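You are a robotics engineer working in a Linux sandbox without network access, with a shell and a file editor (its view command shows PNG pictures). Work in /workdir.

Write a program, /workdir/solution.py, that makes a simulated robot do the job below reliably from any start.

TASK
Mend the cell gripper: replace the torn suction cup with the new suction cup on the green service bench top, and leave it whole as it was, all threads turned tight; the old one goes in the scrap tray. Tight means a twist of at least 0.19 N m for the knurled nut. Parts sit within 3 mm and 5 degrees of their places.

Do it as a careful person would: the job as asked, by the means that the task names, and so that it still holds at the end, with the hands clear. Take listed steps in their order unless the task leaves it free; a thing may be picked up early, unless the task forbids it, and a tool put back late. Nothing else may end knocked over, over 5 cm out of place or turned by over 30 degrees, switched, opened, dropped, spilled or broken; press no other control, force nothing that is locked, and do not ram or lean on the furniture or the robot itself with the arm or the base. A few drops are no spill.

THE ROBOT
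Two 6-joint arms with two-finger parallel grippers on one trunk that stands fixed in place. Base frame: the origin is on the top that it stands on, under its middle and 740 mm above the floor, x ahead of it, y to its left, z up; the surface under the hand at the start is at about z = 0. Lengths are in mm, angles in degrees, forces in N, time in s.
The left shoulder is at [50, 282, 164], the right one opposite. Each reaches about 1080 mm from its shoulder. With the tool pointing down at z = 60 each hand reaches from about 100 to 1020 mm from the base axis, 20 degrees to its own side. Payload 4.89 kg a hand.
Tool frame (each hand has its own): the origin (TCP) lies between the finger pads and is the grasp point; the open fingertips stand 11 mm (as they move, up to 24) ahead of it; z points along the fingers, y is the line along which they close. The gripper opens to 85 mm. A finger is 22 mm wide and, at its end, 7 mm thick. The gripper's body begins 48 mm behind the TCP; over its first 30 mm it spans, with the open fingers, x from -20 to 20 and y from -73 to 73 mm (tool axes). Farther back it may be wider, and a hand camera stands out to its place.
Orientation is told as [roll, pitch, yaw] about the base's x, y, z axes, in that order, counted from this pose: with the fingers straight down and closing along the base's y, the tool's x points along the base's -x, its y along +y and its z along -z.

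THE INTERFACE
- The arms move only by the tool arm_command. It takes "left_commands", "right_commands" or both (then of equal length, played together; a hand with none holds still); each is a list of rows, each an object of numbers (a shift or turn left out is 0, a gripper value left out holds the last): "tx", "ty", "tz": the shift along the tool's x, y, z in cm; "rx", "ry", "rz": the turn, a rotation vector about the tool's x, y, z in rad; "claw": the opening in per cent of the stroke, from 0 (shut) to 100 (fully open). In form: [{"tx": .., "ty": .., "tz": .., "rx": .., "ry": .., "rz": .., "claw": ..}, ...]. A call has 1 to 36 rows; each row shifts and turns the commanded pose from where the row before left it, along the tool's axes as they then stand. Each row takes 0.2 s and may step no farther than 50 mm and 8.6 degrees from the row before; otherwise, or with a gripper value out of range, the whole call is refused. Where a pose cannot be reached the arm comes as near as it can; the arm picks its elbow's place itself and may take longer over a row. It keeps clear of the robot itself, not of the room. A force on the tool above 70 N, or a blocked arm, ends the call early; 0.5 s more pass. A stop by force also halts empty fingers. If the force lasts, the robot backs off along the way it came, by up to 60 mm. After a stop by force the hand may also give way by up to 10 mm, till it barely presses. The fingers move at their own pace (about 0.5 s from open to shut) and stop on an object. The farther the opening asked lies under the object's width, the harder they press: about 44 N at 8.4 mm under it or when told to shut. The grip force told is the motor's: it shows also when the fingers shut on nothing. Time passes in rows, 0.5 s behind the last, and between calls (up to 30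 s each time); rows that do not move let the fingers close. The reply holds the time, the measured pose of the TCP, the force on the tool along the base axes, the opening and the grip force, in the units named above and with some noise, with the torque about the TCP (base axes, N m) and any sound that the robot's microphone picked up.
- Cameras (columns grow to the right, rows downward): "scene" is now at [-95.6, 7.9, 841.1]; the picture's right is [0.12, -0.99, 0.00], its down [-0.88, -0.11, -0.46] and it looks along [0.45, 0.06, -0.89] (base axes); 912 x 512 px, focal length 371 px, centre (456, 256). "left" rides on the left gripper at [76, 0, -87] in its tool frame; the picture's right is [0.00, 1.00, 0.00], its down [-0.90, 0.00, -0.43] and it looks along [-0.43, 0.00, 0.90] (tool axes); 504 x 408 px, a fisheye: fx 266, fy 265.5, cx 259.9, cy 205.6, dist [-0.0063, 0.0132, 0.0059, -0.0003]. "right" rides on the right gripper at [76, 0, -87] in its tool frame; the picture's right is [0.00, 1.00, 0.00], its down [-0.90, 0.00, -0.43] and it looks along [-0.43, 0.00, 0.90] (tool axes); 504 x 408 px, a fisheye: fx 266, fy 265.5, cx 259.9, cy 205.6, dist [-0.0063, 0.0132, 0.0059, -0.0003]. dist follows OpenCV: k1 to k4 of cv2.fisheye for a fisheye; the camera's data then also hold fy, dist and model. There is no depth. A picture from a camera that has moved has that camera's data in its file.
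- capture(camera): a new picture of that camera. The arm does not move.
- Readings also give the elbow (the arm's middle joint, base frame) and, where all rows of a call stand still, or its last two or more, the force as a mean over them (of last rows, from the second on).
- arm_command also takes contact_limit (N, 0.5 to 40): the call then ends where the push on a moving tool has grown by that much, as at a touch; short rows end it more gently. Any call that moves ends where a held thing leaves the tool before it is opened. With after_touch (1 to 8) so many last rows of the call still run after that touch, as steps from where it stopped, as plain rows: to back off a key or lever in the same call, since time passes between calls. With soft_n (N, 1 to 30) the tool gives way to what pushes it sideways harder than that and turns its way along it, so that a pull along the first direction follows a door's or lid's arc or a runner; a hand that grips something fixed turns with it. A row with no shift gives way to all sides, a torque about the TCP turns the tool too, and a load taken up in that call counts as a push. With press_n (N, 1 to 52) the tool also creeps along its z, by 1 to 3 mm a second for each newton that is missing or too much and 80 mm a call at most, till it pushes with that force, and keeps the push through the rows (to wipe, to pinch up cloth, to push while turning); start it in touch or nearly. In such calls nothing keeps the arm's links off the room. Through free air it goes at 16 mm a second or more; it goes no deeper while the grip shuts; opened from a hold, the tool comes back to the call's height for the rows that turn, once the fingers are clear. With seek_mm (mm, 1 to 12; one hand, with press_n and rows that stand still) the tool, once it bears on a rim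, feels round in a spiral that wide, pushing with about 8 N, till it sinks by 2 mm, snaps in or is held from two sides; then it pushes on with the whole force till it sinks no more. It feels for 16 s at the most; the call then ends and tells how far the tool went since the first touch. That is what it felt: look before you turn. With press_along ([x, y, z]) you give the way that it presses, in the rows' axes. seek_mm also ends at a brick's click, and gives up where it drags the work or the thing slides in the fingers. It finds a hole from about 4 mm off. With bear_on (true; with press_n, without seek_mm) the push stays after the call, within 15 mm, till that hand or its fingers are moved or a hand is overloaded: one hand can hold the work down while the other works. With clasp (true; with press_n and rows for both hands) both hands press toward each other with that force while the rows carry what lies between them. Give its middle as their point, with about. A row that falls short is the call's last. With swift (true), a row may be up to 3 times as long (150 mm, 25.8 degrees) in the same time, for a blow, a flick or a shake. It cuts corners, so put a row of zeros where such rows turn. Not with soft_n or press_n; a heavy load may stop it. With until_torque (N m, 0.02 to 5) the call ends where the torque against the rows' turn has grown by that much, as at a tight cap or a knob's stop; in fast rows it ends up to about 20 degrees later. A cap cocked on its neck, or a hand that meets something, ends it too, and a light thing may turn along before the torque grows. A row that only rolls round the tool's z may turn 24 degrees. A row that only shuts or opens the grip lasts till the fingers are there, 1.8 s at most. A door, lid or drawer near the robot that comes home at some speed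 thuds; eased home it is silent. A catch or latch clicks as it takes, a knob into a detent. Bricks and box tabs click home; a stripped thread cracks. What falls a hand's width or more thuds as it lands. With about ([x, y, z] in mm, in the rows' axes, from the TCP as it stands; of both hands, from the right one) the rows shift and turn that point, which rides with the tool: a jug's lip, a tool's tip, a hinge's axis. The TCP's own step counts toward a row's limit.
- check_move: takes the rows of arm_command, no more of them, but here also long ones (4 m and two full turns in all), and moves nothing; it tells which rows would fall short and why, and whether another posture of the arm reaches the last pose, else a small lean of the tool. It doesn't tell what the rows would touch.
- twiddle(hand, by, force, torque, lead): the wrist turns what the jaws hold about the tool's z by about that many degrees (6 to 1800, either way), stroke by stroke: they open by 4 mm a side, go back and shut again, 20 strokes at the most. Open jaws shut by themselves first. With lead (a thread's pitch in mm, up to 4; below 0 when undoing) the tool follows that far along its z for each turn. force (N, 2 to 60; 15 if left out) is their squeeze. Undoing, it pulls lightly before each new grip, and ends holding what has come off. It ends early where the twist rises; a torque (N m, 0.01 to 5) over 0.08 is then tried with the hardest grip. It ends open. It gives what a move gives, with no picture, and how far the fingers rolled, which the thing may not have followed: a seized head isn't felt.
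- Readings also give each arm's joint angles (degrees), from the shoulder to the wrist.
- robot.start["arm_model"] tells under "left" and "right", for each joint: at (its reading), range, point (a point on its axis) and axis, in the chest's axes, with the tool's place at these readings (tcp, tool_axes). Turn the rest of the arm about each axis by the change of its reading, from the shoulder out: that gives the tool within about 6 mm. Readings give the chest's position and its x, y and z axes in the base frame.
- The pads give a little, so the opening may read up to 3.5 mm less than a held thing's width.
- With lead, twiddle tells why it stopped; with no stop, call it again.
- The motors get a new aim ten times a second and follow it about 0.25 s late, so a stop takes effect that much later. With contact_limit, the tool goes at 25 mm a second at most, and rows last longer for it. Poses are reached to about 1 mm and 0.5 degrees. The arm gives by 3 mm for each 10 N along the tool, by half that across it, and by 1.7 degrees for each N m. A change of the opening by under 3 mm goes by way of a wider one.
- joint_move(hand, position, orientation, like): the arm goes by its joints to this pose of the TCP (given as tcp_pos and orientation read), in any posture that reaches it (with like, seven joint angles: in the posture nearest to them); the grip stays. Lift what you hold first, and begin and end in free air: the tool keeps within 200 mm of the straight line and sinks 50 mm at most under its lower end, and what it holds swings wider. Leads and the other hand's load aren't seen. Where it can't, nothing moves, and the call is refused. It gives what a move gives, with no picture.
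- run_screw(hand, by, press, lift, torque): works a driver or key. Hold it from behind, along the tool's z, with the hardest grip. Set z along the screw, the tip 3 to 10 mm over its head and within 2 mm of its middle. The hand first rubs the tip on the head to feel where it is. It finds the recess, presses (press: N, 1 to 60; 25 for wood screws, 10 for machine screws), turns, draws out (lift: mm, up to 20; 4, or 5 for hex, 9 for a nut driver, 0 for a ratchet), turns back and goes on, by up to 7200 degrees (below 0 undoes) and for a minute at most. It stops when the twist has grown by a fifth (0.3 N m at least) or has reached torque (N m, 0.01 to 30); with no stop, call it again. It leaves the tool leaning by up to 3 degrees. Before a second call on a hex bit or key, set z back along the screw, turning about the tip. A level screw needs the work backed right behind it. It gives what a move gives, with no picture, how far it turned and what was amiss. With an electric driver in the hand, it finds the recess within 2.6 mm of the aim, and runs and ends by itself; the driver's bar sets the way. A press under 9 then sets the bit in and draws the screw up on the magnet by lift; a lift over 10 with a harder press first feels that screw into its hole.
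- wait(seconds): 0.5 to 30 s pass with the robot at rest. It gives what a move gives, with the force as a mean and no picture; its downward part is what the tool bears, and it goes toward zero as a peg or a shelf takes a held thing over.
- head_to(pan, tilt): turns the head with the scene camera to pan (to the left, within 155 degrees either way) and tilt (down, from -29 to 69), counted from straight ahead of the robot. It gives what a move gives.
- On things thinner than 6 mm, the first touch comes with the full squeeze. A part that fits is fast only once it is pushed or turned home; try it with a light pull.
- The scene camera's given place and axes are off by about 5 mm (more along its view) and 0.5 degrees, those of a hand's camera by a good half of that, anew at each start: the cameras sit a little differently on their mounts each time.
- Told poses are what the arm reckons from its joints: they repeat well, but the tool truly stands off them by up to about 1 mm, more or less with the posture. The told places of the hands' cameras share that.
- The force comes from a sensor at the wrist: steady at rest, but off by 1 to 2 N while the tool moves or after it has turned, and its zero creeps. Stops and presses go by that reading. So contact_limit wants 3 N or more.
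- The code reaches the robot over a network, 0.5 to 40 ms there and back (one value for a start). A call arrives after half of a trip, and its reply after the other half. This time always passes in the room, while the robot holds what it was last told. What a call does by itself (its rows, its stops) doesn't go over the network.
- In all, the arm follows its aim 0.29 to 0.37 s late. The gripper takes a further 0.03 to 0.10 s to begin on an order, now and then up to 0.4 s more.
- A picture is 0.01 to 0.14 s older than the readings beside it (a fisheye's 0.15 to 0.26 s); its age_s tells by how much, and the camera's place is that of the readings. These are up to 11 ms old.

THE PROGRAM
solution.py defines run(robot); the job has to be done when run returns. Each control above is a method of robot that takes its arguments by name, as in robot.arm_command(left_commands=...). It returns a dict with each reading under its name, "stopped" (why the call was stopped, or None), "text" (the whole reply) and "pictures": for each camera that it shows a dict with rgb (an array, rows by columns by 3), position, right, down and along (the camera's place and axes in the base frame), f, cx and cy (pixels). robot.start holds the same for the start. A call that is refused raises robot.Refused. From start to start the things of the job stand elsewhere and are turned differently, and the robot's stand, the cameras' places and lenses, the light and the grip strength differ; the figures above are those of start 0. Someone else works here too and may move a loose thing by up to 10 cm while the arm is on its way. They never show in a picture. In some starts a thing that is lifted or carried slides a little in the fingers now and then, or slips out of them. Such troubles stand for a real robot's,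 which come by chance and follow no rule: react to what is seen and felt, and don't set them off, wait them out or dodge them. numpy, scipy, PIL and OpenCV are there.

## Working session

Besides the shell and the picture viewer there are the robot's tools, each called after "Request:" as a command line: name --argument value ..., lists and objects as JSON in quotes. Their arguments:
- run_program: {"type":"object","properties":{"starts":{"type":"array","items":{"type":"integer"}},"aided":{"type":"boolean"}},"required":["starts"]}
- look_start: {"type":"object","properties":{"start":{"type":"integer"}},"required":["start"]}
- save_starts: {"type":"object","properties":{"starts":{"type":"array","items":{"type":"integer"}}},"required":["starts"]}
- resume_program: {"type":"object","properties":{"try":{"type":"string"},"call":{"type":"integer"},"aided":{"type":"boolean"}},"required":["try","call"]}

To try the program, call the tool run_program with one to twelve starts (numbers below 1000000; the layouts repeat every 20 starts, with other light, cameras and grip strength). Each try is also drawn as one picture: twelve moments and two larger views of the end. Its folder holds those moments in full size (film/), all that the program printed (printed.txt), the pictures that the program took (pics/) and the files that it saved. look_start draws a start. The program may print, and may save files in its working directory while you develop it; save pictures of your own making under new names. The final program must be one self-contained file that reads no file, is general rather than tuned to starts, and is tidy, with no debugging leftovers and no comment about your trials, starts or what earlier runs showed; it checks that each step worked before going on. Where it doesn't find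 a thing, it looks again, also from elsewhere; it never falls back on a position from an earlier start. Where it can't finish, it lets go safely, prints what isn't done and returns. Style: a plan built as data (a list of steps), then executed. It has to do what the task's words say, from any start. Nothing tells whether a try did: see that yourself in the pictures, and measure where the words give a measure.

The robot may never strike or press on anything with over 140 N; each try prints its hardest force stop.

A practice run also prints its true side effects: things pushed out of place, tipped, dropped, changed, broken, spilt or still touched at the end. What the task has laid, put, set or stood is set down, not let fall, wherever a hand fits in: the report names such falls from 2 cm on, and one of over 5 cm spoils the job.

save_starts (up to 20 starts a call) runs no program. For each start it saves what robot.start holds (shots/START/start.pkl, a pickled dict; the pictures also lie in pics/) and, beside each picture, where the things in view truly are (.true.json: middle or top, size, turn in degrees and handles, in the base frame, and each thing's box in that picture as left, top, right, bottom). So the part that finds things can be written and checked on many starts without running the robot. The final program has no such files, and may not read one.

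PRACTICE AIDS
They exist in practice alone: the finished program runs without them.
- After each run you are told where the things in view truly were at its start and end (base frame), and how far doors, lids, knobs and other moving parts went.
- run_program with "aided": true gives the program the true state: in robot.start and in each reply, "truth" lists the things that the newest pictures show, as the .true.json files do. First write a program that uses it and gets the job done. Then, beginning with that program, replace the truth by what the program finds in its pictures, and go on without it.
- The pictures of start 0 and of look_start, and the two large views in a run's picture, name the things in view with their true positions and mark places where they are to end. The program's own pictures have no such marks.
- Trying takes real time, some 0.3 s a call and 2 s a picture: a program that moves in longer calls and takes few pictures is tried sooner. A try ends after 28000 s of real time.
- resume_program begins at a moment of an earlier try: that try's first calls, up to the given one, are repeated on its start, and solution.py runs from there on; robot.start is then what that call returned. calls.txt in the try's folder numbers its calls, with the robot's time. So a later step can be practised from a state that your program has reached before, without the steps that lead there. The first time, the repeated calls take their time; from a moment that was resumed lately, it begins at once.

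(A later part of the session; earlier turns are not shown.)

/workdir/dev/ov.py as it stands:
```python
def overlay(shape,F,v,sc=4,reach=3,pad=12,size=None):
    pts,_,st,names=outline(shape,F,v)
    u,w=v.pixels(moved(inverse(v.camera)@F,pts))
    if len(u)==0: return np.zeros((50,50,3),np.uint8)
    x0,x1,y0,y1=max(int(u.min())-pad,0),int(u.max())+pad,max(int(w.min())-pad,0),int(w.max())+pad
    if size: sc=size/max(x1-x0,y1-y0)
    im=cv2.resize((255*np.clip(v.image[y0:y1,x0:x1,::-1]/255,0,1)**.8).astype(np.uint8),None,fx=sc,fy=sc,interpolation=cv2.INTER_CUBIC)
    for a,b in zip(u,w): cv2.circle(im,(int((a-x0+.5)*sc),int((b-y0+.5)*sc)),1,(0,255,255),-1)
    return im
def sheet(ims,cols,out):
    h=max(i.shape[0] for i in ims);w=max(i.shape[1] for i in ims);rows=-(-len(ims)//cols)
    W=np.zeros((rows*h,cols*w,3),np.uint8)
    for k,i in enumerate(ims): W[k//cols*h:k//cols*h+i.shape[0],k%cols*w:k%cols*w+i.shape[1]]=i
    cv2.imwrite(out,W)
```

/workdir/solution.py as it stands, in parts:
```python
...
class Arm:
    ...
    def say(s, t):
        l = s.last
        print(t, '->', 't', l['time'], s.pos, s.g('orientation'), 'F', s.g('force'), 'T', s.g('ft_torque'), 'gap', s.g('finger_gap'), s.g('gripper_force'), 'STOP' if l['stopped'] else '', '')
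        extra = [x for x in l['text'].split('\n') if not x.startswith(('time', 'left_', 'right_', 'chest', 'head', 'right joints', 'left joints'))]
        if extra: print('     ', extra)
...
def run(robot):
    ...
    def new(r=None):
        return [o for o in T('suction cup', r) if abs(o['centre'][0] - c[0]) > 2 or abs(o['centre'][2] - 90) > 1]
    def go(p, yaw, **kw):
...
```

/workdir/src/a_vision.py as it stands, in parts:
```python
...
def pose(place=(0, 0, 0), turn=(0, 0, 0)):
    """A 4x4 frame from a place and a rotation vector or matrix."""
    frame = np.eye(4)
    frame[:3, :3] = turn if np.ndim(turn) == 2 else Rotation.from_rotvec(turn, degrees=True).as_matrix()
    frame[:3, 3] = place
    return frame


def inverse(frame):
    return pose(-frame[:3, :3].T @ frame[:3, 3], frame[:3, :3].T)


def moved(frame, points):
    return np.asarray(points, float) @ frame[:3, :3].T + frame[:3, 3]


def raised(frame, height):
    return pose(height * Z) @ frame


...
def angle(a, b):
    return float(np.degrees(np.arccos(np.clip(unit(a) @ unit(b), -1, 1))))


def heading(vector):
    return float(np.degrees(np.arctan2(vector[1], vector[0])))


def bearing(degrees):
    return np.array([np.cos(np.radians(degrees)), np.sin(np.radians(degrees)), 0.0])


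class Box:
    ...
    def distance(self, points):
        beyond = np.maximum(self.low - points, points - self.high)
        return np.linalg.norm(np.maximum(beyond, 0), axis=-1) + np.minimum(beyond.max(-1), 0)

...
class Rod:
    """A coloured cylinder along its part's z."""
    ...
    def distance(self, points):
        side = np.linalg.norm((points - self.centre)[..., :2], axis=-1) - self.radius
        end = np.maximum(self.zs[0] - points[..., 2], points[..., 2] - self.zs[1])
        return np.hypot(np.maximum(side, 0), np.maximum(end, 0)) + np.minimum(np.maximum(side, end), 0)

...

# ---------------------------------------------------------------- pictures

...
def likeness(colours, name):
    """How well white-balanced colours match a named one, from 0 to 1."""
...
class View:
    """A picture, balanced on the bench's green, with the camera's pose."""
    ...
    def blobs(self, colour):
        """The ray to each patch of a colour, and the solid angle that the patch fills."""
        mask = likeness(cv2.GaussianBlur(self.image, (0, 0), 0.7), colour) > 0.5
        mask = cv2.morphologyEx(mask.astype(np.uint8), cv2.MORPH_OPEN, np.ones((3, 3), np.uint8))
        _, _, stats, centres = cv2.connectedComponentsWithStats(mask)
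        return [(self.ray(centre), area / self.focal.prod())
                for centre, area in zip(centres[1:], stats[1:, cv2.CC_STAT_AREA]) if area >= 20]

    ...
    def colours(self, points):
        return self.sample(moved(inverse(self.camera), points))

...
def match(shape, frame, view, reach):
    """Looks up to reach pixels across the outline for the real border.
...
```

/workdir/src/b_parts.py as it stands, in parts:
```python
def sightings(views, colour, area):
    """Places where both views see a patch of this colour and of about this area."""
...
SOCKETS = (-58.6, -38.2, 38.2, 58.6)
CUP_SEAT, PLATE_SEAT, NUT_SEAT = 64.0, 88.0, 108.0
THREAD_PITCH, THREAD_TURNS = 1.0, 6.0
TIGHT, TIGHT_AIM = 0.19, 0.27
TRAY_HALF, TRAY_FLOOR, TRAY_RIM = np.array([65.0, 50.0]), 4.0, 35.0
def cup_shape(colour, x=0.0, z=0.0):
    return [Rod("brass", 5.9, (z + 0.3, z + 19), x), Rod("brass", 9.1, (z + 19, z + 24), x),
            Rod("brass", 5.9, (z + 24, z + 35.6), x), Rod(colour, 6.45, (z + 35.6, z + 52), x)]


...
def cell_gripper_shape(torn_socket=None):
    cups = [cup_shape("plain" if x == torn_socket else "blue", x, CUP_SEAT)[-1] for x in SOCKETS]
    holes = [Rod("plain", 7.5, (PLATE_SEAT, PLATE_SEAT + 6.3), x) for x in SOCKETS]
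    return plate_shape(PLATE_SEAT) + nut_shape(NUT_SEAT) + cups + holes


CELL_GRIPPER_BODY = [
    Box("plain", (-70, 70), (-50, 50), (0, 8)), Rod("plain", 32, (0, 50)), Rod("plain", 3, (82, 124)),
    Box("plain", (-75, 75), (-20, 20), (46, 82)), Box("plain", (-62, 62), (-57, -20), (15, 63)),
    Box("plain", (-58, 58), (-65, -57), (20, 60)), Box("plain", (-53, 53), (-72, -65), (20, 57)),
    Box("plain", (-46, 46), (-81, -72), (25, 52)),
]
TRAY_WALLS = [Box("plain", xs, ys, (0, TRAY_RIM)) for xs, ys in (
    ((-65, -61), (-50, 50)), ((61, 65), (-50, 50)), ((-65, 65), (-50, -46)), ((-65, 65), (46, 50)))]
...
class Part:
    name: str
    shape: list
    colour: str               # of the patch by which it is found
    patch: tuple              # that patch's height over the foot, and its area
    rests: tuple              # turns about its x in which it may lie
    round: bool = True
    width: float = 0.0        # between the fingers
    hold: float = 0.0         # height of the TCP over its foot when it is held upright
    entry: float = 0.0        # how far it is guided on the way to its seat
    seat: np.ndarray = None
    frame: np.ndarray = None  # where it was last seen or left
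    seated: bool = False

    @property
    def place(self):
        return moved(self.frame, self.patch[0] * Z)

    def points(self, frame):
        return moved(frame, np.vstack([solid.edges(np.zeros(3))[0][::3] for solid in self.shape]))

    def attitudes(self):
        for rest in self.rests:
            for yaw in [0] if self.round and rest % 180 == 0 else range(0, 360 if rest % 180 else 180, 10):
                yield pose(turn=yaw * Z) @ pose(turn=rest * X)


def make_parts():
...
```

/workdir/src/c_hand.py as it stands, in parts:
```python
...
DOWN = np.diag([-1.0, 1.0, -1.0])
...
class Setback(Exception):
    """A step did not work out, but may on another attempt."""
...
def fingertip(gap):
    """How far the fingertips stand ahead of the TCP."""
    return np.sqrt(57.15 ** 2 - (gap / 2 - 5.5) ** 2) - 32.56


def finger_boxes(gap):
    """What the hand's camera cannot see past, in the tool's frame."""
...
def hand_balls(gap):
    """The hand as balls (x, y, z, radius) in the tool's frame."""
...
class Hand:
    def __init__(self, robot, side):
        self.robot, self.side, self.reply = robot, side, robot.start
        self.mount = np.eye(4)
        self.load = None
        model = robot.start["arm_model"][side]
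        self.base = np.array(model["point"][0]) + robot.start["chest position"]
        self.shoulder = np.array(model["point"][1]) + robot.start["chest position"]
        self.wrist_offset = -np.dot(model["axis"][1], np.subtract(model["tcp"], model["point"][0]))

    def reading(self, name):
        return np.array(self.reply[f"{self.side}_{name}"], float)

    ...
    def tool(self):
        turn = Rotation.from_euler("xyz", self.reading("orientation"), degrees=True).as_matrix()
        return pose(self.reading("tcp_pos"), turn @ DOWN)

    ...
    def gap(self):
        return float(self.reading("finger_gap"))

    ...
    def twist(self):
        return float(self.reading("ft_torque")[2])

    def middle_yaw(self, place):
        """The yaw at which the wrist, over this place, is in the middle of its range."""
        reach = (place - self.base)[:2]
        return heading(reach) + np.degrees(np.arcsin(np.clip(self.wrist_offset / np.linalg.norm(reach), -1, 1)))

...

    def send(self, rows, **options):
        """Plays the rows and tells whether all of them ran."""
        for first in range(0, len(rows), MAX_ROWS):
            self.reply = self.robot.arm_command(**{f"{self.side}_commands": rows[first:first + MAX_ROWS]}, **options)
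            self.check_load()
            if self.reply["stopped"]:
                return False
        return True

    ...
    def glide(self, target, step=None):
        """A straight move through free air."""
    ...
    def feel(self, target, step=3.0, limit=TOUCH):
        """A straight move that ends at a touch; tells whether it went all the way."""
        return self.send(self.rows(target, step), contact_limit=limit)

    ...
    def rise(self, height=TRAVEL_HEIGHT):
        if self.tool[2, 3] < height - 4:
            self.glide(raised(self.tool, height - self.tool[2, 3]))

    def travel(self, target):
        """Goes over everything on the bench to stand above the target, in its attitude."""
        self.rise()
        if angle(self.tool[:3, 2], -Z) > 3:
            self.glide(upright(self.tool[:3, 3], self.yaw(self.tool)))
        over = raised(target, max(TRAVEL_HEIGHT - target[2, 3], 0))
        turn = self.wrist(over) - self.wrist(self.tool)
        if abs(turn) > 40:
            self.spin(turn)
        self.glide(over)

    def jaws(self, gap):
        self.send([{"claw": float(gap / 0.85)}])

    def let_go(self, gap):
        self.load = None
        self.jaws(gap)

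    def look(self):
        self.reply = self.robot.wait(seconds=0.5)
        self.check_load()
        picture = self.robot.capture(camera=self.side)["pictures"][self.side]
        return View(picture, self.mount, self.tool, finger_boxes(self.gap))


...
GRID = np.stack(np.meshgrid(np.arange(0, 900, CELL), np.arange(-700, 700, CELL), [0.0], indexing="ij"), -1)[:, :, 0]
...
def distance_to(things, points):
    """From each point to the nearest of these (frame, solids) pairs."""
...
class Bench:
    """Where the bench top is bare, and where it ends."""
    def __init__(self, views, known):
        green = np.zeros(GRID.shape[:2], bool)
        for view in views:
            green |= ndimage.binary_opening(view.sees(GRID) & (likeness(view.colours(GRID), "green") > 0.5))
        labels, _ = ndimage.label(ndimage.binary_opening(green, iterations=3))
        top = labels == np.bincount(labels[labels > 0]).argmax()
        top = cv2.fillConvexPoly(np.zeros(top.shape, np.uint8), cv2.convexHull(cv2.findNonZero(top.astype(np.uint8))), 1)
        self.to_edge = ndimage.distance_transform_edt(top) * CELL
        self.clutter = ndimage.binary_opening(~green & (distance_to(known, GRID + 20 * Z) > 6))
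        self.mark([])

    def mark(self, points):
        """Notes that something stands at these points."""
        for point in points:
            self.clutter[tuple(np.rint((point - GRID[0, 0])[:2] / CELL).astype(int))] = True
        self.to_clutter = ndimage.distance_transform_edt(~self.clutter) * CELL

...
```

```bash
cd /workdir; python3 - <<'E'
s=open('src/c_hand.py').read()
a=s.index('    def middle_yaw'); b=s.index('    def send(')
s=s[:a]+'''    def outward(self, place):
        """The way that the arm points, as seen from above, when its wrist is over this place."""
        reach = (place - self.base)[:2]
        return heading(reach) + np.degrees(np.arcsin(np.clip(self.wrist_offset / np.linalg.norm(reach), -1, 1)))

    def wrist(self, tool):
        """How far the last joint stands from the middle of its range at this pose."""
        link = np.cross(tool[:3, 2], bearing(self.outward(moved(tool, -self.tool_length * Z)) + 90))
        return heading(-link @ tool[:3, :3])

    def upright(self, place, wrist):
        return upright(place, self.outward(place) + wrist)

'''+s[b:]
s=s.replace("self.glide(upright(self.tool[:3, 3], self.yaw(self.tool)))","self.glide(self.upright(self.tool[:3, 3], self.wrist(self.tool)))")
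s=s.replace('''model["point"][0]))

''','''model["point"][0]))
        self.tool_length = np.dot(model["tool_axes"][2], np.subtract(model["tcp"], model["point"][5]))

''')
s=s.replace("GRID + 20 * Z) > 6","GRID + 4 * Z) > 9")
open('src/c_hand.py','w').write(s)
s=open('src/b_parts.py').read()
s=s.replace("    hold: float = 0.0         # height of the TCP over its foot when it is held upright\n","    hold: tuple = ()          # the height at which it is gripped, and how far the fingertips go past that\n")
s=s.replace("hold=27","hold=(10, 7)").replace("hold=30","hold=(13, 7)").replace("hold=53","hold=(44, 15)")
open('src/b_parts.py','w').write(s)
E
cat > src/d_job.py <<'E'


# ---------------------------------------------------------------- the job

WRIST_RANGE = 160.0
STROKE = 280.0
JAW_ROOM = 12.0
NEAR, FAR = 160.0, 290.0
AGREED = 0.6


def tilt(frame):
    return angle(frame[:3, 2], Z)


def on_the_level(frame):
    return pose(frame[:3, 3] * (1, 1, 0), heading(frame[:3, 0]) * Z)


class Job:
    """The left hand does the work; the right one keeps out of its way."""

    def __init__(self, robot):
        self.robot = robot
        self.hand, self.idle_hand = Hand(robot, "left"), Hand(robot, "right")
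        self.parts = make_parts()
        self.frame = None       # of the cell gripper
        self.sound_cups = []    # the sockets whose cups stay
        self.bench = None
        self.grip = None        # the held part's pose in the tool's frame
        self.undone = 0.0       # how far the nut has been turned from tight
        self.survey = []

    # ------------------------------------------------------------ room to move

    def obstacles(self, but=None):
        cups = [solid for x in self.sound_cups for solid in cup_shape("blue", x, CUP_SEAT)[1:]]
        things = [(self.frame, CELL_GRIPPER_BODY + cups), (pose(), [Rod("plain", 45, (0, 900))]),
                  (pose(self.hand.base), [Rod("plain", 170, (-200, 700))]),
                  (pose(self.idle_hand.base), [Rod("plain", 100, (-200, 700))]),
                  (pose(self.idle_hand.shoulder), [Rod("plain", 80, (-90, 700))])]
        return things + [(part.frame, TRAY_WALLS if part.name == "tray" else part.shape)
                         for part in self.parts.values() if part is not but and part.frame is not None]

    def room(self, points, but=None):
        return np.minimum(distance_to(self.obstacles(but), points), self.bench.distance(points))

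    def best(self, tools, gap, but=None, costs=0.0):
        """The index of the tool pose that the hand comes down to with the most room and the least turning."""
        balls = hand_balls(gap)
        centres, radii = np.array([moved(tool, balls[:, :3]) for tool in tools]), balls[:, 3]
        ways = centres[:, None] + np.array([0, 8, 18, 30, 45, 70])[:, None, None] * Z
        room = ((self.room(ways, but) - radii) / (0.6 + radii / 9)).min((1, 2))
        wrists = np.array([self.hand.wrist(tool) for tool in tools])
        leaning = np.array([angle(tool[:3, 2], -Z) > 45 for tool in tools])
        possible = (np.abs(wrists) < np.where(leaning, 35, WRIST_RANGE)) & ((centres[..., 2] - radii).min(1) > 0.5)
        merit = np.minimum(room, 8) - costs - np.abs(wrists - self.hand.wrist(self.hand.tool)) / 300
        choice = int(np.where(possible, merit, -np.inf).argmax())
        if not possible[choice] or room[choice] < -3:
            raise Setback("there is no room for the hand")
        return choice

    # ------------------------------------------------------------ finding things

    def look_pair(self, place, height, yaws=range(0, 360, 15)):
        """Two views of a place from above, side by side."""
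        if self.hand.gap < 60:
            self.hand.rise()
            self.hand.jaws(85)
        tools = [upright(place * (1, 1, 0) + 50 * bearing(yaw) + height * Z, yaw) for yaw in yaws]
        spans = np.array([moved(tool, [(x, y, -80) for x in (0, 76) for y in (-40, 40)]) for tool in tools])
        tool = tools[self.best(tools, 85, costs=np.maximum(100 - self.room(spans).min(1), 0))]
        self.hand.travel(tool @ pose(-40 * Y))
        views = []
        for side in (-40, 40):
            self.hand.glide(tool @ pose(side * Y))
            views.append(self.hand.look())
        return views

    def spot(self, part, views):
        """The part's pose as a pair of views shows it, or None."""
        taken = moved(self.frame, [(x, 0, CUP_SEAT + 45) for x in self.sound_cups])
        lean = 0 if part.rests == (0,) else 12
        slack = (6, 6, 8, lean, lean, 8)
        found = []
        for place in sightings(views, part.colour, part.patch[1]):
            if part.colour == "blue" and np.linalg.norm(taken - place, axis=1).min() < 12:
                continue
            guesses = []
            for attitude in part.attitudes():
                guess = pose(place - moved(attitude, part.patch[0] * Z)) @ attitude
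                afloat = part.points(guess)[:, 2].min()
                if afloat < part.patch[1] ** 0.5 / 4:
                    ray = place - (views[0].camera + views[1].camera)[:3, 3] / 2
                    guess = pose(-ray * afloat / ray[2]) @ guess
                matches = [match(part.shape, guess, view, 5) for view in views]
                guesses.append((sum(len(m[0]) for m in matches) / max(sum(m[2] for m in matches), 12), guess))
            for _, guess in sorted(guesses, key=lambda entry: -entry[0])[:4]:
                frame, agreed = fit(part.shape, guess, views, slack)
                if agreed > AGREED and part.points(frame)[:, 2].min() > -4:
                    found.append((agreed, frame))
        if not found:
            return None
        agreed, frame = max(found, key=lambda entry: entry[0])
        if tilt(frame) < 15:
            level, agreed_level = fit(part.shape, on_the_level(frame), views, (3, 3, 0.2, 0, 0, 3))
            if agreed_level > agreed - 0.08:
                return level
        return frame

    def locate(self, part):
        """Looks for a part where it was last, then all round the cell gripper."""
        centre = self.frame[:3, 3]
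        lookouts = [(centre + 110 * bearing(way), FAR, [way + 180 + k for k in (-45, 0, 45)]) for way in (180, 0, 90, 270)]
        lookouts += [(centre + 70 * bearing(way), NEAR, [way + 180 + k for k in (-45, 0, 45)]) for way in (180, 0)]
        lookouts += [((420, y, 0), FAR, range(0, 360, 15)) for y in (330, -200)]
        if part.frame is not None:
            lookouts.insert(0, (part.place, NEAR, range(0, 360, 15)))
        for place, height, yaws in lookouts:
            for _ in range(3):
                try:
                    frame = self.spot(part, self.look_pair(np.array(place, float), height, yaws))
                except Setback:
                    frame = None
                if frame is None:
                    break
                part.frame = frame
                if height == NEAR and np.linalg.norm((part.place - place)[:2]) < 35:
                    return
                place, height, yaws = part.place, NEAR, range(0, 360, 15)
        raise Setback(f"the {part.name} is nowhere to be seen")

    def is_at_seat(self, part, frame):
        return np.linalg.norm((frame - part.seat)[:3, 3]) < 2.5 and tilt(frame) < 5

    # ------------------------------------------------------------ taking and placing

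    def grasps(self, part):
        """Tool poses that grip the part so that it can be stood upright, each with a cost."""
        height, past = part.hold
        balls = hand_balls(part.width)
        if tilt(part.frame) < 25:
            turns = [(part.frame @ upright(Z, spin), 0) for spin in range(0, 360, 10 if part.round else 180)]
        elif part.round and tilt(part.frame) < 110:
            way = heading(part.frame[:3, 2])
            turns = [(pose(turn=lean * bearing(way + 90)) @ upright(Z, way + 180), abs(lean - 25) / 10)
                     for lean in (0, 15, 25, 35) if tilt(part.frame) - lean < 82]
        else:
            raise Setback(f"the {part.name} lies so that it cannot be stood up")
        options = []
        for (turn, cost), shift, short in itertools.product(turns, (0, -3, 3), np.arange(0, past - 1, 2.0)):
            tool = pose(moved(part.frame, height * Z), turn[:3, :3]) @ pose((shift, 0, past - short - fingertip(part.width)))
            if (moved(inverse(part.frame) @ tool, balls[:, :3])[:, 2] - balls[:, 3]).min() > 1:
                options.append((tool, cost + abs(shift) / 2 + 1.1 * short))
        return options

    def close_on(self, part):
        self.hand.jaws(0)
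        if not -4 < self.hand.gap - part.width < 7:
            self.hand.jaws(part.width + JAW_ROOM)
            part.seated = False
            raise Setback(f"the fingers did not close on the {part.name}")

    def pick(self, part):
        hand, gap = self.hand, part.width + JAW_ROOM
        if not part.seated:
            self.locate(part)
        tools, costs = zip(*self.grasps(part))
        tool = tools[self.best(tools, gap, part, np.array(costs))]
        hand.jaws(gap)
        hand.travel(tool)
        self.come_down(raised(tool, 36))
        if not part.seated:
            frame, agreed = fit(part.shape, part.frame, [hand.look()], (2, 2, 0, 0, 0, 1))
            if agreed < 0.45:
                raise Setback(f"the {part.name} is no longer where it was seen")
            if np.linalg.norm((frame - part.frame)[:3, 3]) > 1:
                tool, part.frame = frame @ inverse(part.frame) @ tool, frame
        if not (hand.feel(raised(tool, 5), 5) and hand.feel(tool, 2)):
            raise Setback(f"the fingers met something on the way to the {part.name}")
        self.close_on(part)
        self.grip, hand.load = inverse(hand.tool) @ part.frame, part
        guided, part.seated = part.entry if part.seated else 0, False
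        if not hand.feel(raised(hand.tool, guided + 8), 4, limit=15):
            hand.let_go(gap)
            raise Setback(f"the {part.name} does not lift freely")

    def take(self, part):
        """Gets the part into the hand, gripped straight from above."""
        if self.hand.load is not part:
            self.pick(part)
        if angle(self.grip[:3, 2], -Z) > 4 or abs(self.grip[0, 3]) > 6:
            self.stand_aside(part)
            self.pick(part)

    def come_down(self, tool):
        self.hand.glide(raised(tool, max(165 - tool[2, 3], 0)))
        if tool[2, 3] < 164 and not self.hand.feel(tool, 20, limit=10):
            raise Setback("the hand met something on its way down")

    def check_grip(self, part):
        """Sees how the part sits in the fingers now."""
        view = self.hand.look()
        guess, axes = view.tool @ self.grip, view.tool[:3, :3]
        steady, agreed = fit(part.shape, guess, [view], (1, 1, 0, 0, 0, 1), axes, (4, 2, 2))
        slid, agreed_slid = fit(part.shape, guess, [view], (4, 1, 4, 0, 8, 1), axes, (12, 8, 4, 2, 2))
        shift = (inverse(view.tool) @ steady - self.grip)[0, 3]
        if agreed > max(agreed_slid - 0.2, 0.3) and abs(shift) < 1.2:
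            self.grip = pose(-shift / 2 * X) @ inverse(view.tool) @ steady
        elif agreed_slid > 0.45:
            self.grip = inverse(view.tool) @ slid
        return view

    def carry(self, part, frames, costs=0.0):
        """Brings the held part over the most roomy of these poses, and gives that pose."""
        tools = [frame @ inverse(self.grip) for frame in frames]
        choice = self.best(tools, part.width + JAW_ROOM, part, costs)
        self.hand.travel(tools[choice])
        return frames[choice]

    def lower(self, frame, entry=0.0):
        """Lowers the held part toward this pose till it bears on something."""
        tool = frame @ inverse(self.grip)
        for height, step in ((entry + 9, 5), (entry + 3, 2), (-6, 1.5)):
            if not self.hand.feel(raised(tool, height), step):
                return

    def height_over(self, frame):
        return (self.hand.tool @ self.grip - frame)[2, 3]

    def release(self, part, frame):
        self.hand.let_go(part.width + JAW_ROOM)
        part.frame = frame
        self.hand.feel(raised(self.hand.tool, 30), 10, limit=15)

    def free_spots(self, part):
        """Upright poses on bare bench near the hand, with room all round, each with a cost."""
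        places = GRID[::6, ::6].reshape(-1, 3)
        away = np.linalg.norm((places - self.hand.tool[:3, 3])[:, :2], axis=1)
        reach = np.linalg.norm((places - self.hand.base)[:, :2], axis=1)
        places, away = (values[(away < 330) & (reach > 360) & (reach < 800)] for values in (places, away))
        tray = self.parts["tray"]
        spots = []
        for yaw in (0,) if part.round else (0, 90):
            turn = self.frame[:3, :3] @ pose(turn=yaw * Z)[:3, :3]
            prints = places[:, None] + part.points(pose(turn=turn))[::4] * (1, 1, 0)
            room = np.min([self.room(prints + z * Z, part) for z in (5, 45)], axis=0)
            room = np.minimum(room, distance_to([(tray.frame, tray.shape)], prints)).min(1)
            costs = away / 60 + np.maximum(55 - room, 0) / 5
            spots += [(pose(places[k], turn), costs[k]) for k in np.argsort(costs) if room[k] > 20]
        return sorted(spots, key=lambda spot: spot[1])[:12 if angle(self.grip[:3, 2], -Z) < 20 else 120]

    def stand_aside(self, part):
        """Stands the held part upright on a bare spot of the bench."""
        options = [(frame @ pose(turn=spin * Z), cost) for frame, cost in self.free_spots(part)
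                   for spin in range(0, 360, 20 if part.round else 180)]
        if not options:
            raise Setback("the bench has no free spot")
        frames, costs = zip(*options)
        frame = self.carry(part, frames, np.array(costs))
        self.come_down(raised(frame @ inverse(self.grip), 25))
        self.check_grip(part)
        self.lower(frame)
        if self.height_over(frame) > 6:
            self.bench.mark(part.points(frame))
            raise Setback(f"something is in the way of the {part.name}")
        self.release(part, frame)

    # ------------------------------------------------------------ the nut

    def grip_nut(self, wrist):
        """Opens the fingers round the nut on its stud, turns the wrist to this angle and shuts them."""
        hand, nut = self.hand, self.parts["nut"]
        risen = THREAD_PITCH * np.clip(self.undone / 360, 0, THREAD_TURNS)
        height = NUT_SEAT + risen + nut.hold[0] - nut.hold[1] + fingertip(nut.width)
        tool = hand.upright(moved(self.frame, height * Z), wrist)
        if abs(hand.gap - nut.width - JAW_ROOM) > 3:
            hand.let_go(nut.width + JAW_ROOM)
        if np.linalg.norm((hand.tool - tool)[:2, 3]) > 5:
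            hand.travel(tool)
        hand.spin(wrist - hand.wrist(hand.tool))
        if hand.tool[2, 3] > height + 5:
            self.come_down(raised(tool, 3))
        hand.glide(tool)
        self.close_on(nut)

    def turn_nut(self, degrees, step, **options):
        before = self.hand.wrist(self.hand.tool)
        self.hand.spin(degrees, THREAD_PITCH * degrees / 360, step, **options)
        self.undone += self.hand.wrist(self.hand.tool) - before

    def twist_on_letting_go(self):
        """The twist that the hand has on the nut: the reading with the fingers shut less that with them open."""
        loaded = self.hand.twist
        self.hand.let_go(self.parts["nut"].width + JAW_ROOM)
        return abs(loaded - self.hand.twist)

    # ------------------------------------------------------------ the steps of the plan

    def clear_idle_hand(self):
        hand = self.idle_hand
        hand.glide(upright(hand.base * (1, 1, 0) + (380, 110, 590), 0))

    def overviews(self):
        """Views of the whole bench, from one place after another."""
        yield View(self.robot.start["pictures"]["scene"])
        for pan in (0, 30, -30):
            self.robot.head_to(pan=pan, tilt=60)
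            yield View(self.robot.capture(camera="scene")["pictures"]["scene"])
        for y in (200, 0, -150):
            self.hand.travel(upright((420, y, FAR), 0))
            yield self.hand.look()

    def find_cell_gripper(self):
        """Finds the red plate from afar, then fits the whole cell gripper from above."""
        shape = cell_gripper_shape()
        for overview in self.overviews():
            for ray, size in sorted(overview.blobs("red"), key=lambda blob: -blob[1]):
                far = (PLATE_SEAT + 8 - overview.camera[2, 3]) / ray[2]
                place = (overview.camera[:3, 3] + far * ray) * (1, 1, 0)
                if not (1200 < size * far ** 2 < 8000 and 280 < np.linalg.norm((place - self.hand.base)[:2]) < 900):
                    continue
                self.hand.travel(upright(place + 50 * X + FAR * Z, 0))
                view = self.hand.look()
                fits = [fit(shape, pose(place, yaw * Z), [view], (15, 15, 0, 0, 0, 15), reaches=(14, 8, 4, 2))
                        for yaw in range(0, 180, 15)]
                frame, agreed = max(fits, key=lambda entry: entry[1])
                if agreed > 0.35:
                    self.frame, self.survey = frame, [overview, view]
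                    return
        raise Setback("the cell gripper is nowhere to be seen")

    def measure_cell_gripper(self):
        """Fits the cell gripper's pose and the camera's seat on the hand to views from four sides."""
        hand, views = self.hand, [self.survey[1]]
        hand.jaws(85)
        for wrist in (135, 45, -45, -135):
            tool = hand.upright(moved(self.frame, NEAR * Z), wrist) @ pose(-30 * X)
            hand.travel(tool)
            hand.glide(tool)
            views.append(hand.look())
        frame, agreed = fit(cell_gripper_shape(), self.frame, views, (10, 10, 0, 0, 0, 5),
                            reaches=(16, 12, 8, 4, 2), mount_slack=(3, 3, 3, 0.5, 0.5, 0.5))

        def share(colour, points):
            return np.mean([likeness(view.colours(moved(frame, points)), colour) for view in views])

        tubes = np.array([(x, -y, 57) for x in SOCKETS for y in (40, 44, 48)])
        if share("brass", tubes) < share("brass", tubes * (1, -1, 1)):
            frame = frame @ pose(turn=180 * Z)
        lips = {x: [(x, 0, CUP_SEAT + 51) + 3 * bearing(way) for way in range(0, 360, 45)] for x in SOCKETS}
        torn = min(SOCKETS, key=lambda x: share("blue", lips[x]))
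        frame, agreed = fit(cell_gripper_shape(torn), frame, views, (3, 3, 0, 0, 0, 2),
                            reaches=(3, 2, 2), mount_slack=(2, 2, 2, 0.4, 0.4, 0.4))
        if agreed < AGREED or share("blue", lips[torn]) > 0.4:
            raise Setback("the views do not show a cell gripper with a torn cup")
        hand.mount = inverse(views[0].told) @ views[0].camera
        self.frame, self.sound_cups = frame, [x for x in SOCKETS if x != torn]
        self.survey += views[1:]
        seats = {"nut": (0, 0, NUT_SEAT), "plate": (0, 0, PLATE_SEAT),
                 "torn cup": (torn, 0, CUP_SEAT), "new cup": (torn, 0, CUP_SEAT)}
        for name, seat in seats.items():
            part = self.parts[name]
            part.seat = frame @ pose(seat)
            if name != "new cup":
                part.frame, part.seated = part.seat, True

    def map_bench(self):
        """Finds the tray, the new cup and the bare parts of the bench."""
        known = [(self.frame, CELL_GRIPPER_BODY)]
        self.bench = Bench(self.survey, known)
        views = self.look_pair(self.frame[:3, 3], FAR, (-15, 0, 15))
        for part in (self.parts["tray"], self.parts["new cup"]):
            part.frame = self.spot(part, views)
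            if part.frame is None:
                self.locate(part)
            known.append((part.frame, part.shape))
        self.bench = Bench(self.survey + views, known)

    def unscrew(self, name):
        hand, nut = self.hand, self.parts[name]
        free_at = 360 * THREAD_TURNS + 45
        while self.undone < 2 * free_at:
            stroke = float(np.clip(free_at - self.undone, 60, STROKE))
            self.grip_nut(-stroke / 2)
            self.turn_nut(stroke, 8 if self.undone < 100 else 23)
            if self.undone < free_at - 10:
                continue
            before = hand.tool
            if hand.feel(raised(before, 5), 1):
                self.grip, hand.load = inverse(before) @ raised(nut.seat, THREAD_PITCH * THREAD_TURNS), nut
                nut.seated = False
                if hand.feel(raised(hand.tool, nut.entry + 4), 2, limit=10):
                    return
            hand.glide(before, 2)
        raise Setback("the nut does not come off")

    def set_aside(self, name):
        part = self.parts[name]
        if self.hand.load is not part:
            self.pick(part)
        self.stand_aside(part)

    def in_tray(self, place):
        return bool((np.abs(moved(inverse(self.parts["tray"].frame), place)[:2]) < TRAY_HALF - 8).all())

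    def scrap(self, name):
        part, tray = self.parts[name], self.parts["tray"]
        if self.hand.load is not part:
            self.pick(part)
        self.locate(tray)
        spots = [(x, y, TRAY_FLOOR) for x in (-24, 0, 24) for y in (-12, 0, 12) for _ in range(18)]
        frames = [tray.frame @ pose(spot, 20 * k * Z) for k, spot in enumerate(spots)]
        frame = self.carry(part, frames, np.linalg.norm(spots, axis=1) / 20)
        self.come_down(raised(frame @ inverse(self.grip), TRAY_RIM + 15))
        if fit(tray.shape, tray.frame, [self.hand.look()], (2, 2, 0, 0, 0, 2))[1] < 0.2:
            raise Setback("the tray is no longer where it was seen")
        self.lower(frame)
        if self.height_over(frame) > 12:
            raise Setback("the torn cup did not reach the tray's floor")
        self.release(part, frame)

    def seat(self, name, over=0.0):
        """Puts a part back in its place, or so far over it as it can sink by itself."""
        hand, part = self.hand, self.parts[name]
        self.take(part)
        spins = range(0, 360, 10 if part.round else 180)
        square = heading((inverse(self.grip))[:3, 0]) if part.round else 0
        frame = self.carry(part, [raised(part.seat, over) @ pose(turn=(spin - square) * Z) for spin in spins])
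        hand.glide(raised(frame @ inverse(self.grip), part.entry + 22))
        self.check_grip(part)
        self.lower(frame, part.entry)
        if self.height_over(frame) > 2.5:
            hand.send([{"tz": 0.0}] * 3, press_n=8, seek_mm=3)
        if self.height_over(frame) > 2.5:
            raise Setback(f"the {name} does not sink into its place")
        self.release(part, frame)
        part.seated = True

    def start_nut(self, name):
        self.seat(name, THREAD_PITCH * THREAD_TURNS)
        self.undone = 360 * THREAD_TURNS

    def tighten(self, name):
        twist, firm_strokes = 0.0, 0
        for _ in range(30):
            stroke = STROKE if twist < 0.07 else 20
            self.grip_nut(stroke / 2)
            if twist < 0.07:
                self.turn_nut(-stroke, 15, until_torque=0.18)
                self.turn_nut(-6, 3)
            else:
                self.turn_nut(-stroke, 3)
            twist = self.twist_on_letting_go()
            firm_strokes += twist > TIGHT + 0.02
            if twist > TIGHT_AIM or firm_strokes == 3:
                self.parts[name].frame = self.parts[name].seat
                return
        raise Setback("the nut does not come tight")

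    def inspect(self):
        self.hand.rise()

    def withdraw(self):
        self.hand.rise(FAR)


PLAN = [
    ("raise the idle hand out of the way", Job.clear_idle_hand),
    ("find the cell gripper", Job.find_cell_gripper),
    ("measure the cell gripper", Job.measure_cell_gripper),
    ("find the scrap tray and the new cup", Job.map_bench),
    ("undo the knurled nut", Job.unscrew, "nut"),
    ("set the nut aside", Job.set_aside, "nut"),
    ("set the retaining plate aside", Job.set_aside, "plate"),
    ("put the torn cup in the scrap tray", Job.scrap, "torn cup"),
    ("seat the new cup", Job.seat, "new cup"),
    ("put the retaining plate back", Job.seat, "plate"),
    ("set the nut on its stud", Job.start_nut, "nut"),
    ("turn the nut tight", Job.tighten, "nut"),
    ("check the finished work", Job.inspect),
    ("draw the hand clear", Job.withdraw),
]
ATTEMPTS = 5


def run(robot):
    job = Job(robot)
    for number, (title, action, *arguments) in enumerate(PLAN):
        for _ in range(ATTEMPTS):
            try:
                action(job, *arguments)
                break
            except (Setback, robot.Refused) as setback:
                print(f"{title}: {setback}")
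        else:
            print("Not done:", "; ".join(step[0] for step in PLAN[number:]))
            return
    print("The cell gripper is mended.")
E
python3 - <<'E'
s=open('/workdir/src/a_vision.py').read()
s='''"""Mends the cell gripper: swaps its torn suction cup for the new one and turns the nut tight again."""

import itertools
from dataclasses import dataclass

'''+s
open('/workdir/src/a_vision.py','w').write(s)
s=open('/workdir/src/d_job.py').read()
s=s.replace("        if self.hand.gap < 60:\n","        if self.hand.gap < 60 and not self.hand.load:\n")
open('/workdir/src/d_job.py','w').write(s)
E
cat > dev/hook.py <<'E'


# ======================= DEV HOOK (not part of the final program)
import pickle, functools, traceback, time as _time
np.set_printoptions(suppress=True, precision=1, linewidth=250)
_L = open('log.txt', 'w'); _S = dict(n=0, job=None, depth=0, t=0, truth=None)
def log(*a): print('%6.1f' % _S['t'], ' ' * _S['depth'], *a, file=_L, flush=True)
def _fmt(x):
    if isinstance(x, Part): return x.name
    if isinstance(x, np.ndarray) and x.shape == (4, 4): return '<%s tilt %.1f yaw %.1f>' % (x[:3, 3], tilt(x), heading(x[:3, 0]))
    if isinstance(x, (tuple, list)): return '(' + ','.join(map(_fmt, x)) + ')' if len(x) < 7 and not any(isinstance(y, (Box, Rod, View, dict)) for y in x) else '[%d]' % len(x)
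    if isinstance(x, (float, np.floating)): return '%.3g' % x
    return str(x)[:30] if not isinstance(x, (Job, View)) and np.size(x) < 4 else '.'
def _wrap(f):
    @functools.wraps(f)
    def g(*a, **k):
        log('>', f.__name__, *map(_fmt, a)); _S['depth'] += 1
        try: r = f(*a, **k)
        except Exception as e: log('!!', f.__name__, repr(e)); raise
        finally: _S['depth'] -= 1
        if r is not None: log('<', f.__name__, _fmt(r))
        if f.__name__ in ('pick', 'check_grip'): log('  GRIP', _fmt(_S['job'].grip))
        return r
    return g
for _n in 'best look_pair spot locate pick check_grip carry lower height_over release stand_aside twist_on_letting_go'.split():
    if hasattr(Job, _n): setattr(Job, _n, _wrap(getattr(Job, _n)))
PLAN = [(t, _wrap(f), *a) for t, f, *a in PLAN]
_fit = fit
def fit(shape, guess, views, slack, *a, **k):
    r = _fit(shape, guess, views, slack, *a, **k); log('fit', len(views), _fmt(slack), _fmt(r)); return r
_init = Job.__init__
def _i(s, r): _init(s, r); _S['job'] = s
Job.__init__ = _i
class _Robot:
    def __init__(s, r): s.r = r; s.start = r.start; s.Refused = r.Refused
    def __getattr__(s, name):
        def call(**k):
            if 'inject' in globals(): inject(s.r, name, k)
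            l = getattr(s.r, name)(**k); _S['t'] = l.get('time', _S['t']); j = _S['job']
            if name == 'capture':
                h = j.hand if k['camera'] != 'right' else j.idle_hand; p = dict(l['pictures'][k['camera']]); _S['n'] += 1; _S['truth'] = l.get('truth')
                p.update(tcp=h.tool[:3, 3], rpy=h.reading('orientation'), gap=h.gap, truth=l.get('truth'), mount=h.mount, frame=j.frame, grip=j.grip)
                pickle.dump(p, open('v%03d.pkl' % _S['n'], 'wb'))
                T = [o for o in l.get('truth') or [] if 'centre' in o and not (o['name'] == 'suction cup' and j.frame is not None and any(np.linalg.norm(moved(j.frame, (x, 0, 90)) - o['centre']) < 4 for x in j.sound_cups))]
                log('PIC v%03d' % _S['n'], '; '.join('%s %s t%s y%s' % (o['name'][:4], [int(c) for c in o['centre']], o['tilt'], o['yaw']) for o in T))
            else:
                sd = 'right' if 'right_commands' in k or k.get('hand') == 'right' else 'left'
                extra = [x for x in l['text'].split('\n') if not x.startswith(('time', 'left_', 'right_', 'chest', 'head', 'right joints', 'left joints', 'stops so'))]
                log(' ', name[:4], sd[0], len(k.get(sd + '_commands', [])), {a: b for a, b in k.items() if 'comm' not in a} or '', *[l.get(sd + '_' + q) for q in ('tcp_pos', 'orientation', 'force', 'ft_torque', 'finger_gap', 'gripper_force')], extra or '')
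            return l
        return call
_run = run
def run(robot):
    t = _time.process_time()
    try: _run(_Robot(robot))
    except Exception: log(traceback.format_exc()); print(traceback.format_exc()[-600:])
    log('END cpu', _time.process_time() - t)
E
cat > dev/mk.sh <<'E'
#!/bin/bash
# mk.sh final | mk.sh [extra dev files]
cd /workdir; cat src/[a-e]_*.py > solution.py
if [ "$1" != final ]; then cat dev/hook.py "$@" >> solution.py; fi
python3 -m py_compile solution.py && wc -l solution.py
E
chmod +x dev/mk.sh; dev/mk.sh
cat > dev/lib.py <<'E'
import glob,pickle,time,json
for _f in sorted(glob.glob('/workdir/src/[a-e]_*.py')): exec(compile(open(_f).read(),_f,'exec'))
exec(open('/workdir/dev/ov.py').read())
np.set_printoptions(suppress=True,precision=2,linewidth=200)
def load(f,mount=None):
    p=pickle.load(open(f,'rb')); R=Rotation.from_euler('xyz',p['rpy'],degrees=True).as_matrix()@DOWN
    return View(p,p.get('mount',np.eye(4)) if mount is None else mount,pose(p['tcp'],R),finger_boxes(float(p['gap'])))
class Fake:
    Refused=KeyError
    def __init__(s,k): s.start=pickle.load(open(f'/workdir/shots/{k%20}/start.pkl','rb'))
E
cat > /tmp/t.py <<'E'
exec(open('dev/lib.py').read())
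ims=[]
for k in range(20):
    j=Job(Fake(k)); v=View(j.robot.start['pictures']['scene']); T=json.load(open(f'shots/{k}/pics/000_scene.true.json'))['things']; C=np.array([o for o in T if o['name']=='knurled nut'][0]['centre'])*[1,1,0]
    o=[]
    for ray,size in v.blobs('red'):
        far=(96-v.camera[2,3])/ray[2]; o.append(((v.camera[:3,3]+far*ray-C)[:2].round(),round(size*far**2)))
    b=Bench([v],[]); e=b.to_edge>0
    print(k,o,'edge',GRID[e][:,0].max()-C[0],GRID[e][:,1].min()-C[1],round(j.hand.wrist(j.hand.tool),1),j.robot.start['left_joint angles'][-1],round(j.hand.tool_length),round(j.hand.wrist_offset))
E
python3 /tmp/t.py
```

```text
1155 solution.py
0 [(array([-6.,  2.]), 2754)] edge 336.0 -565.0 4.2 4.2 242 134
1 [(array([-4., -6.]), 2964)] edge 338.0 -571.0 22.4 22.3 242 134
2 [(array([-4., -4.]), 2855)] edge 340.0 -575.0 14.7 14.7 242 134
3 [(array([-14.,   5.]), 3216)] edge 326.0 -561.0 9.4 9.3 242 134
4 [(array([-7., -0.]), 3035)] edge 336.0 -565.0 2.9 2.9 242 134
5 [(array([ 6., -4.]), 3056)] edge 360.0 -577.0 6.9 6.9 242 134
6 [(array([-10., -10.]), 2671)] edge 330.0 -569.0 13.4 13.4 242 134
7 [(array([-10.,  -3.]), 2798)] edge 324.0 -553.0 3.5 3.6 242 134
8 [(array([-6., -4.]), 3322)] edge 338.0 -569.0 15.6 15.6 242 134
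9 [(array([ -6., -11.]), 3095)] edge 338.0 -577.0 8.4 8.4 242 134
10 [(array([-8., -1.]), 2806)] edge 342.0 -561.0 -6.6 -6.6 242 134
11 [(array([-15.,   4.]), 2846)] edge 322.0 -557.0 12.4 12.4 242 134
12 [(array([-4., -3.]), 2658)] edge 336.0 -567.0 27.0 27.1 242 134
13 [(array([-1., -8.]), 2750)] edge 340.0 -575.0 10.9 11.0 242 134
14 [(array([-14.,   1.]), 3187)] edge 322.0 -567.0 10.0 10.0 242 134
15 [(array([-3.,  6.]), 2941)] edge 352.0 -569.0 11.4 11.5 242 134
16 [(array([-1.,  4.]), 3360)] edge 338.0 -557.0 24.1 24.1 242 134
17 [(array([-8.,  7.]), 2775)] edge 334.0 -557.0 -1.2 -1.2 242 134
18 [(array([-5., -3.]), 2811)] edge 336.0 -571.0 23.7 23.7 242 134
19 [(array([-3.,  2.]), 2904)] edge 342.0 -565.0 13.8 13.8 242 134
```

```bash
cd /workdir; sed -i 's/(380, 110, 590)/(400, 140, 590)/' src/d_job.py; dev/mk.sh
```

```text
1155 solution.py
```

Request:
run_program --starts '[4,7,13,16]' --aided true

```text
start 4: the program ran to its end; ended at 355 s after 374 calls; force stops 0; side effects: none; picture: runs/011_start4/film.png
truly, at the start (base frame, mm): suction cup middle [368.0, 59.0, 90.0], turned -90.0 degrees; suction cup middle [368.0, 80.0, 90.0], turned -90.0 degrees; suction cup middle [282.0, 74.0, 26.0], turned 27.0 degrees; suction cup middle [368.0, -37.0, 90.0], turned -90.0 degrees; retaining plate middle [368.0, 21.0, 98.0], turned -90.0 degrees; knurled nut middle [368.0, 21.0, 115.0], turned -90.0 degrees; torn suction cup middle [368.0, -17.0, 90.0], turned -90.0 degrees; grip scrap top [326.0, -102.0, 4.0], turned 180.0 degrees; scrap tray middle [326.0, -102.0, 18.0], turned 180.0 degrees
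truly, at the end (base frame, mm): suction cup middle [368.0, 59.0, 90.0], turned -90.0 degrees; suction cup middle [368.0, 80.0, 90.0], turned -90.0 degrees; suction cup middle [282.0, 74.0, 26.0], turned 27.0 degrees; suction cup middle [368.0, -37.0, 90.0], turned -90.0 degrees; retaining plate middle [368.0, 21.0, 98.0], turned -90.0 degrees; knurled nut middle [368.0, 21.0, 115.0], turned -90.0 degrees; torn suction cup middle [368.0, -17.0, 90.0], turned -90.0 degrees; grip scrap top [326.0, -102.0, 4.0], turned 180.0 degrees; scrap tray middle [326.0, -102.0, 18.0], turned 180.0 degrees
find the scrap tray and the new cup: the tray is nowhere to be seen
find the scrap tray and the new cup: the tray is nowhere to be seen
find the scrap tray and the new cup: the tray is nowhere to be seen
find the scrap tray and the new cup: the tray is nowhere to be seen
find the scrap tray and the new cup: the tray is nowhere to be seen
Not done: find the scrap tray and the new cup; undo the knurled nut; set the nut aside; set the retaining plate aside; put the torn cup in the scrap tray; seat the new cup; put the retaining plate back; set the nut on its stud; turn the nut tight; check the finished work; draw the hand clear

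start 7: the program ran to its end; ended at 461 s after 322 calls; force stops 0; side effects: none; picture: runs/011_start7/film.png
truly, at the start (base frame, mm): suction cup middle [268.0, 59.0, 90.0], turned -90.0 degrees; suction cup middle [268.0, 80.0, 90.0], turned -90.0 degrees; suction cup middle [184.0, 142.0, 26.0], turned -42.0 degrees; suction cup middle [268.0, -37.0, 90.0], turned -90.0 degrees; retaining plate middle [268.0, 21.0, 98.0], turned -90.0 degrees; knurled nut middle [268.0, 21.0, 115.0], turned -90.0 degrees; torn suction cup middle [268.0, -17.0, 90.0], turned -90.0 degrees; grip scrap top [268.0, -169.0, 4.0], turned -90.0 degrees; scrap tray middle [268.0, -169.0, 18.0], turned -90.0 degrees
truly, at the end (base frame, mm): suction cup middle [268.0, 59.0, 90.0], turned -90.0 degrees; suction cup middle [268.0, 79.0, 90.0], turned -90.0 degrees; suction cup middle [268.0, -18.0, 90.0], turned -72.0 degrees; suction cup middle [268.0, -38.0, 90.0], turned -90.0 degrees; retaining plate middle [268.0, 20.0, 98.0], turned -90.0 degrees; knurled nut middle [268.0, 21.0, 115.0], turned -99.0 degrees; torn suction cup middle [267.0, -169.0, 30.0], turned -90.0 degrees; grip scrap top [268.0, -169.0, 4.0], turned -90.0 degrees; scrap tray middle [268.0, -169.0, 18.0], turned -90.0 degrees
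The cell gripper is mended.

start 13: the program ran to its end; ended at 508 s after 341 calls; force stops 0; side effects: none; picture: runs/011_start13/film.png
truly, at the start (base frame, mm): suction cup middle [368.0, 9.0, 90.0], turned -90.0 degrees; suction cup middle [368.0, 30.0, 90.0], turned -90.0 degrees; suction cup middle [344.0, 166.0, 27.0], turned 140.0 degrees; suction cup middle [368.0, -87.0, 90.0], turned -90.0 degrees; retaining plate middle [368.0, -29.0, 98.0], turned -90.0 degrees; knurled nut middle [368.0, -29.0, 115.0], turned -90.0 degrees; torn suction cup middle [368.0, -67.0, 90.0], turned -90.0 degrees; grip scrap top [368.0, -219.0, 4.0], turned -90.0 degrees; scrap tray middle [368.0, -219.0, 18.0], turned -90.0 degrees
truly, at the end (base frame, mm): suction cup middle [368.0, 9.0, 90.0], turned -90.0 degrees; suction cup middle [368.0, 30.0, 90.0], turned -90.0 degrees; suction cup middle [368.0, -67.0, 90.0], turned 89.0 degrees; suction cup middle [368.0, -87.0, 90.0], turned -90.0 degrees; retaining plate middle [368.0, -29.0, 98.0], turned -90.0 degrees; knurled nut middle [368.0, -29.0, 115.0], turned -113.0 degrees; torn suction cup middle [368.0, -218.0, 30.0], turned -90.0 degrees; grip scrap top [369.0, -219.0, 4.0], turned -90.0 degrees; scrap tray middle [369.0, -219.0, 18.0], turned -90.0 degrees
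seat the new cup: the new cup does not sink into its place
The cell gripper is mended.

start 16: the program ran to its end; ended at 502 s after 342 calls; force stops 0; side effects: none; picture: runs/011_start16/film.png
truly, at the start (base frame, mm): suction cup middle [418.0, -41.0, 90.0], turned -90.0 degrees; suction cup middle [418.0, -20.0, 90.0], turned -90.0 degrees; suction cup middle [479.0, -10.0, 26.0], turned 81.0 degrees; suction cup middle [418.0, -137.0, 90.0], turned -90.0 degrees; retaining plate middle [418.0, -79.0, 98.0], turned -90.0 degrees; knurled nut middle [418.0, -79.0, 115.0], turned -90.0 degrees; torn suction cup middle [418.0, -117.0, 90.0], turned -90.0 degrees; grip scrap top [418.0, -269.0, 4.0], turned -90.0 degrees; scrap tray middle [418.0, -269.0, 18.0], turned -90.0 degrees
truly, at the end (base frame, mm): suction cup middle [418.0, -41.0, 90.0], turned -90.0 degrees; suction cup middle [418.0, -20.0, 90.0], turned -90.0 degrees; suction cup middle [418.0, -116.0, 90.0], turned 101.0 degrees; suction cup middle [418.0, -137.0, 90.0], turned -90.0 degrees; retaining plate middle [418.0, -78.0, 98.0], turned -90.0 degrees; knurled nut middle [418.0, -79.0, 115.0], turned -95.0 degrees; torn suction cup middle [418.0, -268.0, 30.0], turned -90.0 degrees; grip scrap top [418.0, -269.0, 4.0], turned -90.0 degrees; scrap tray middle [418.0, -269.0, 18.0], turned -90.0 degrees
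The cell gripper is mended.
```

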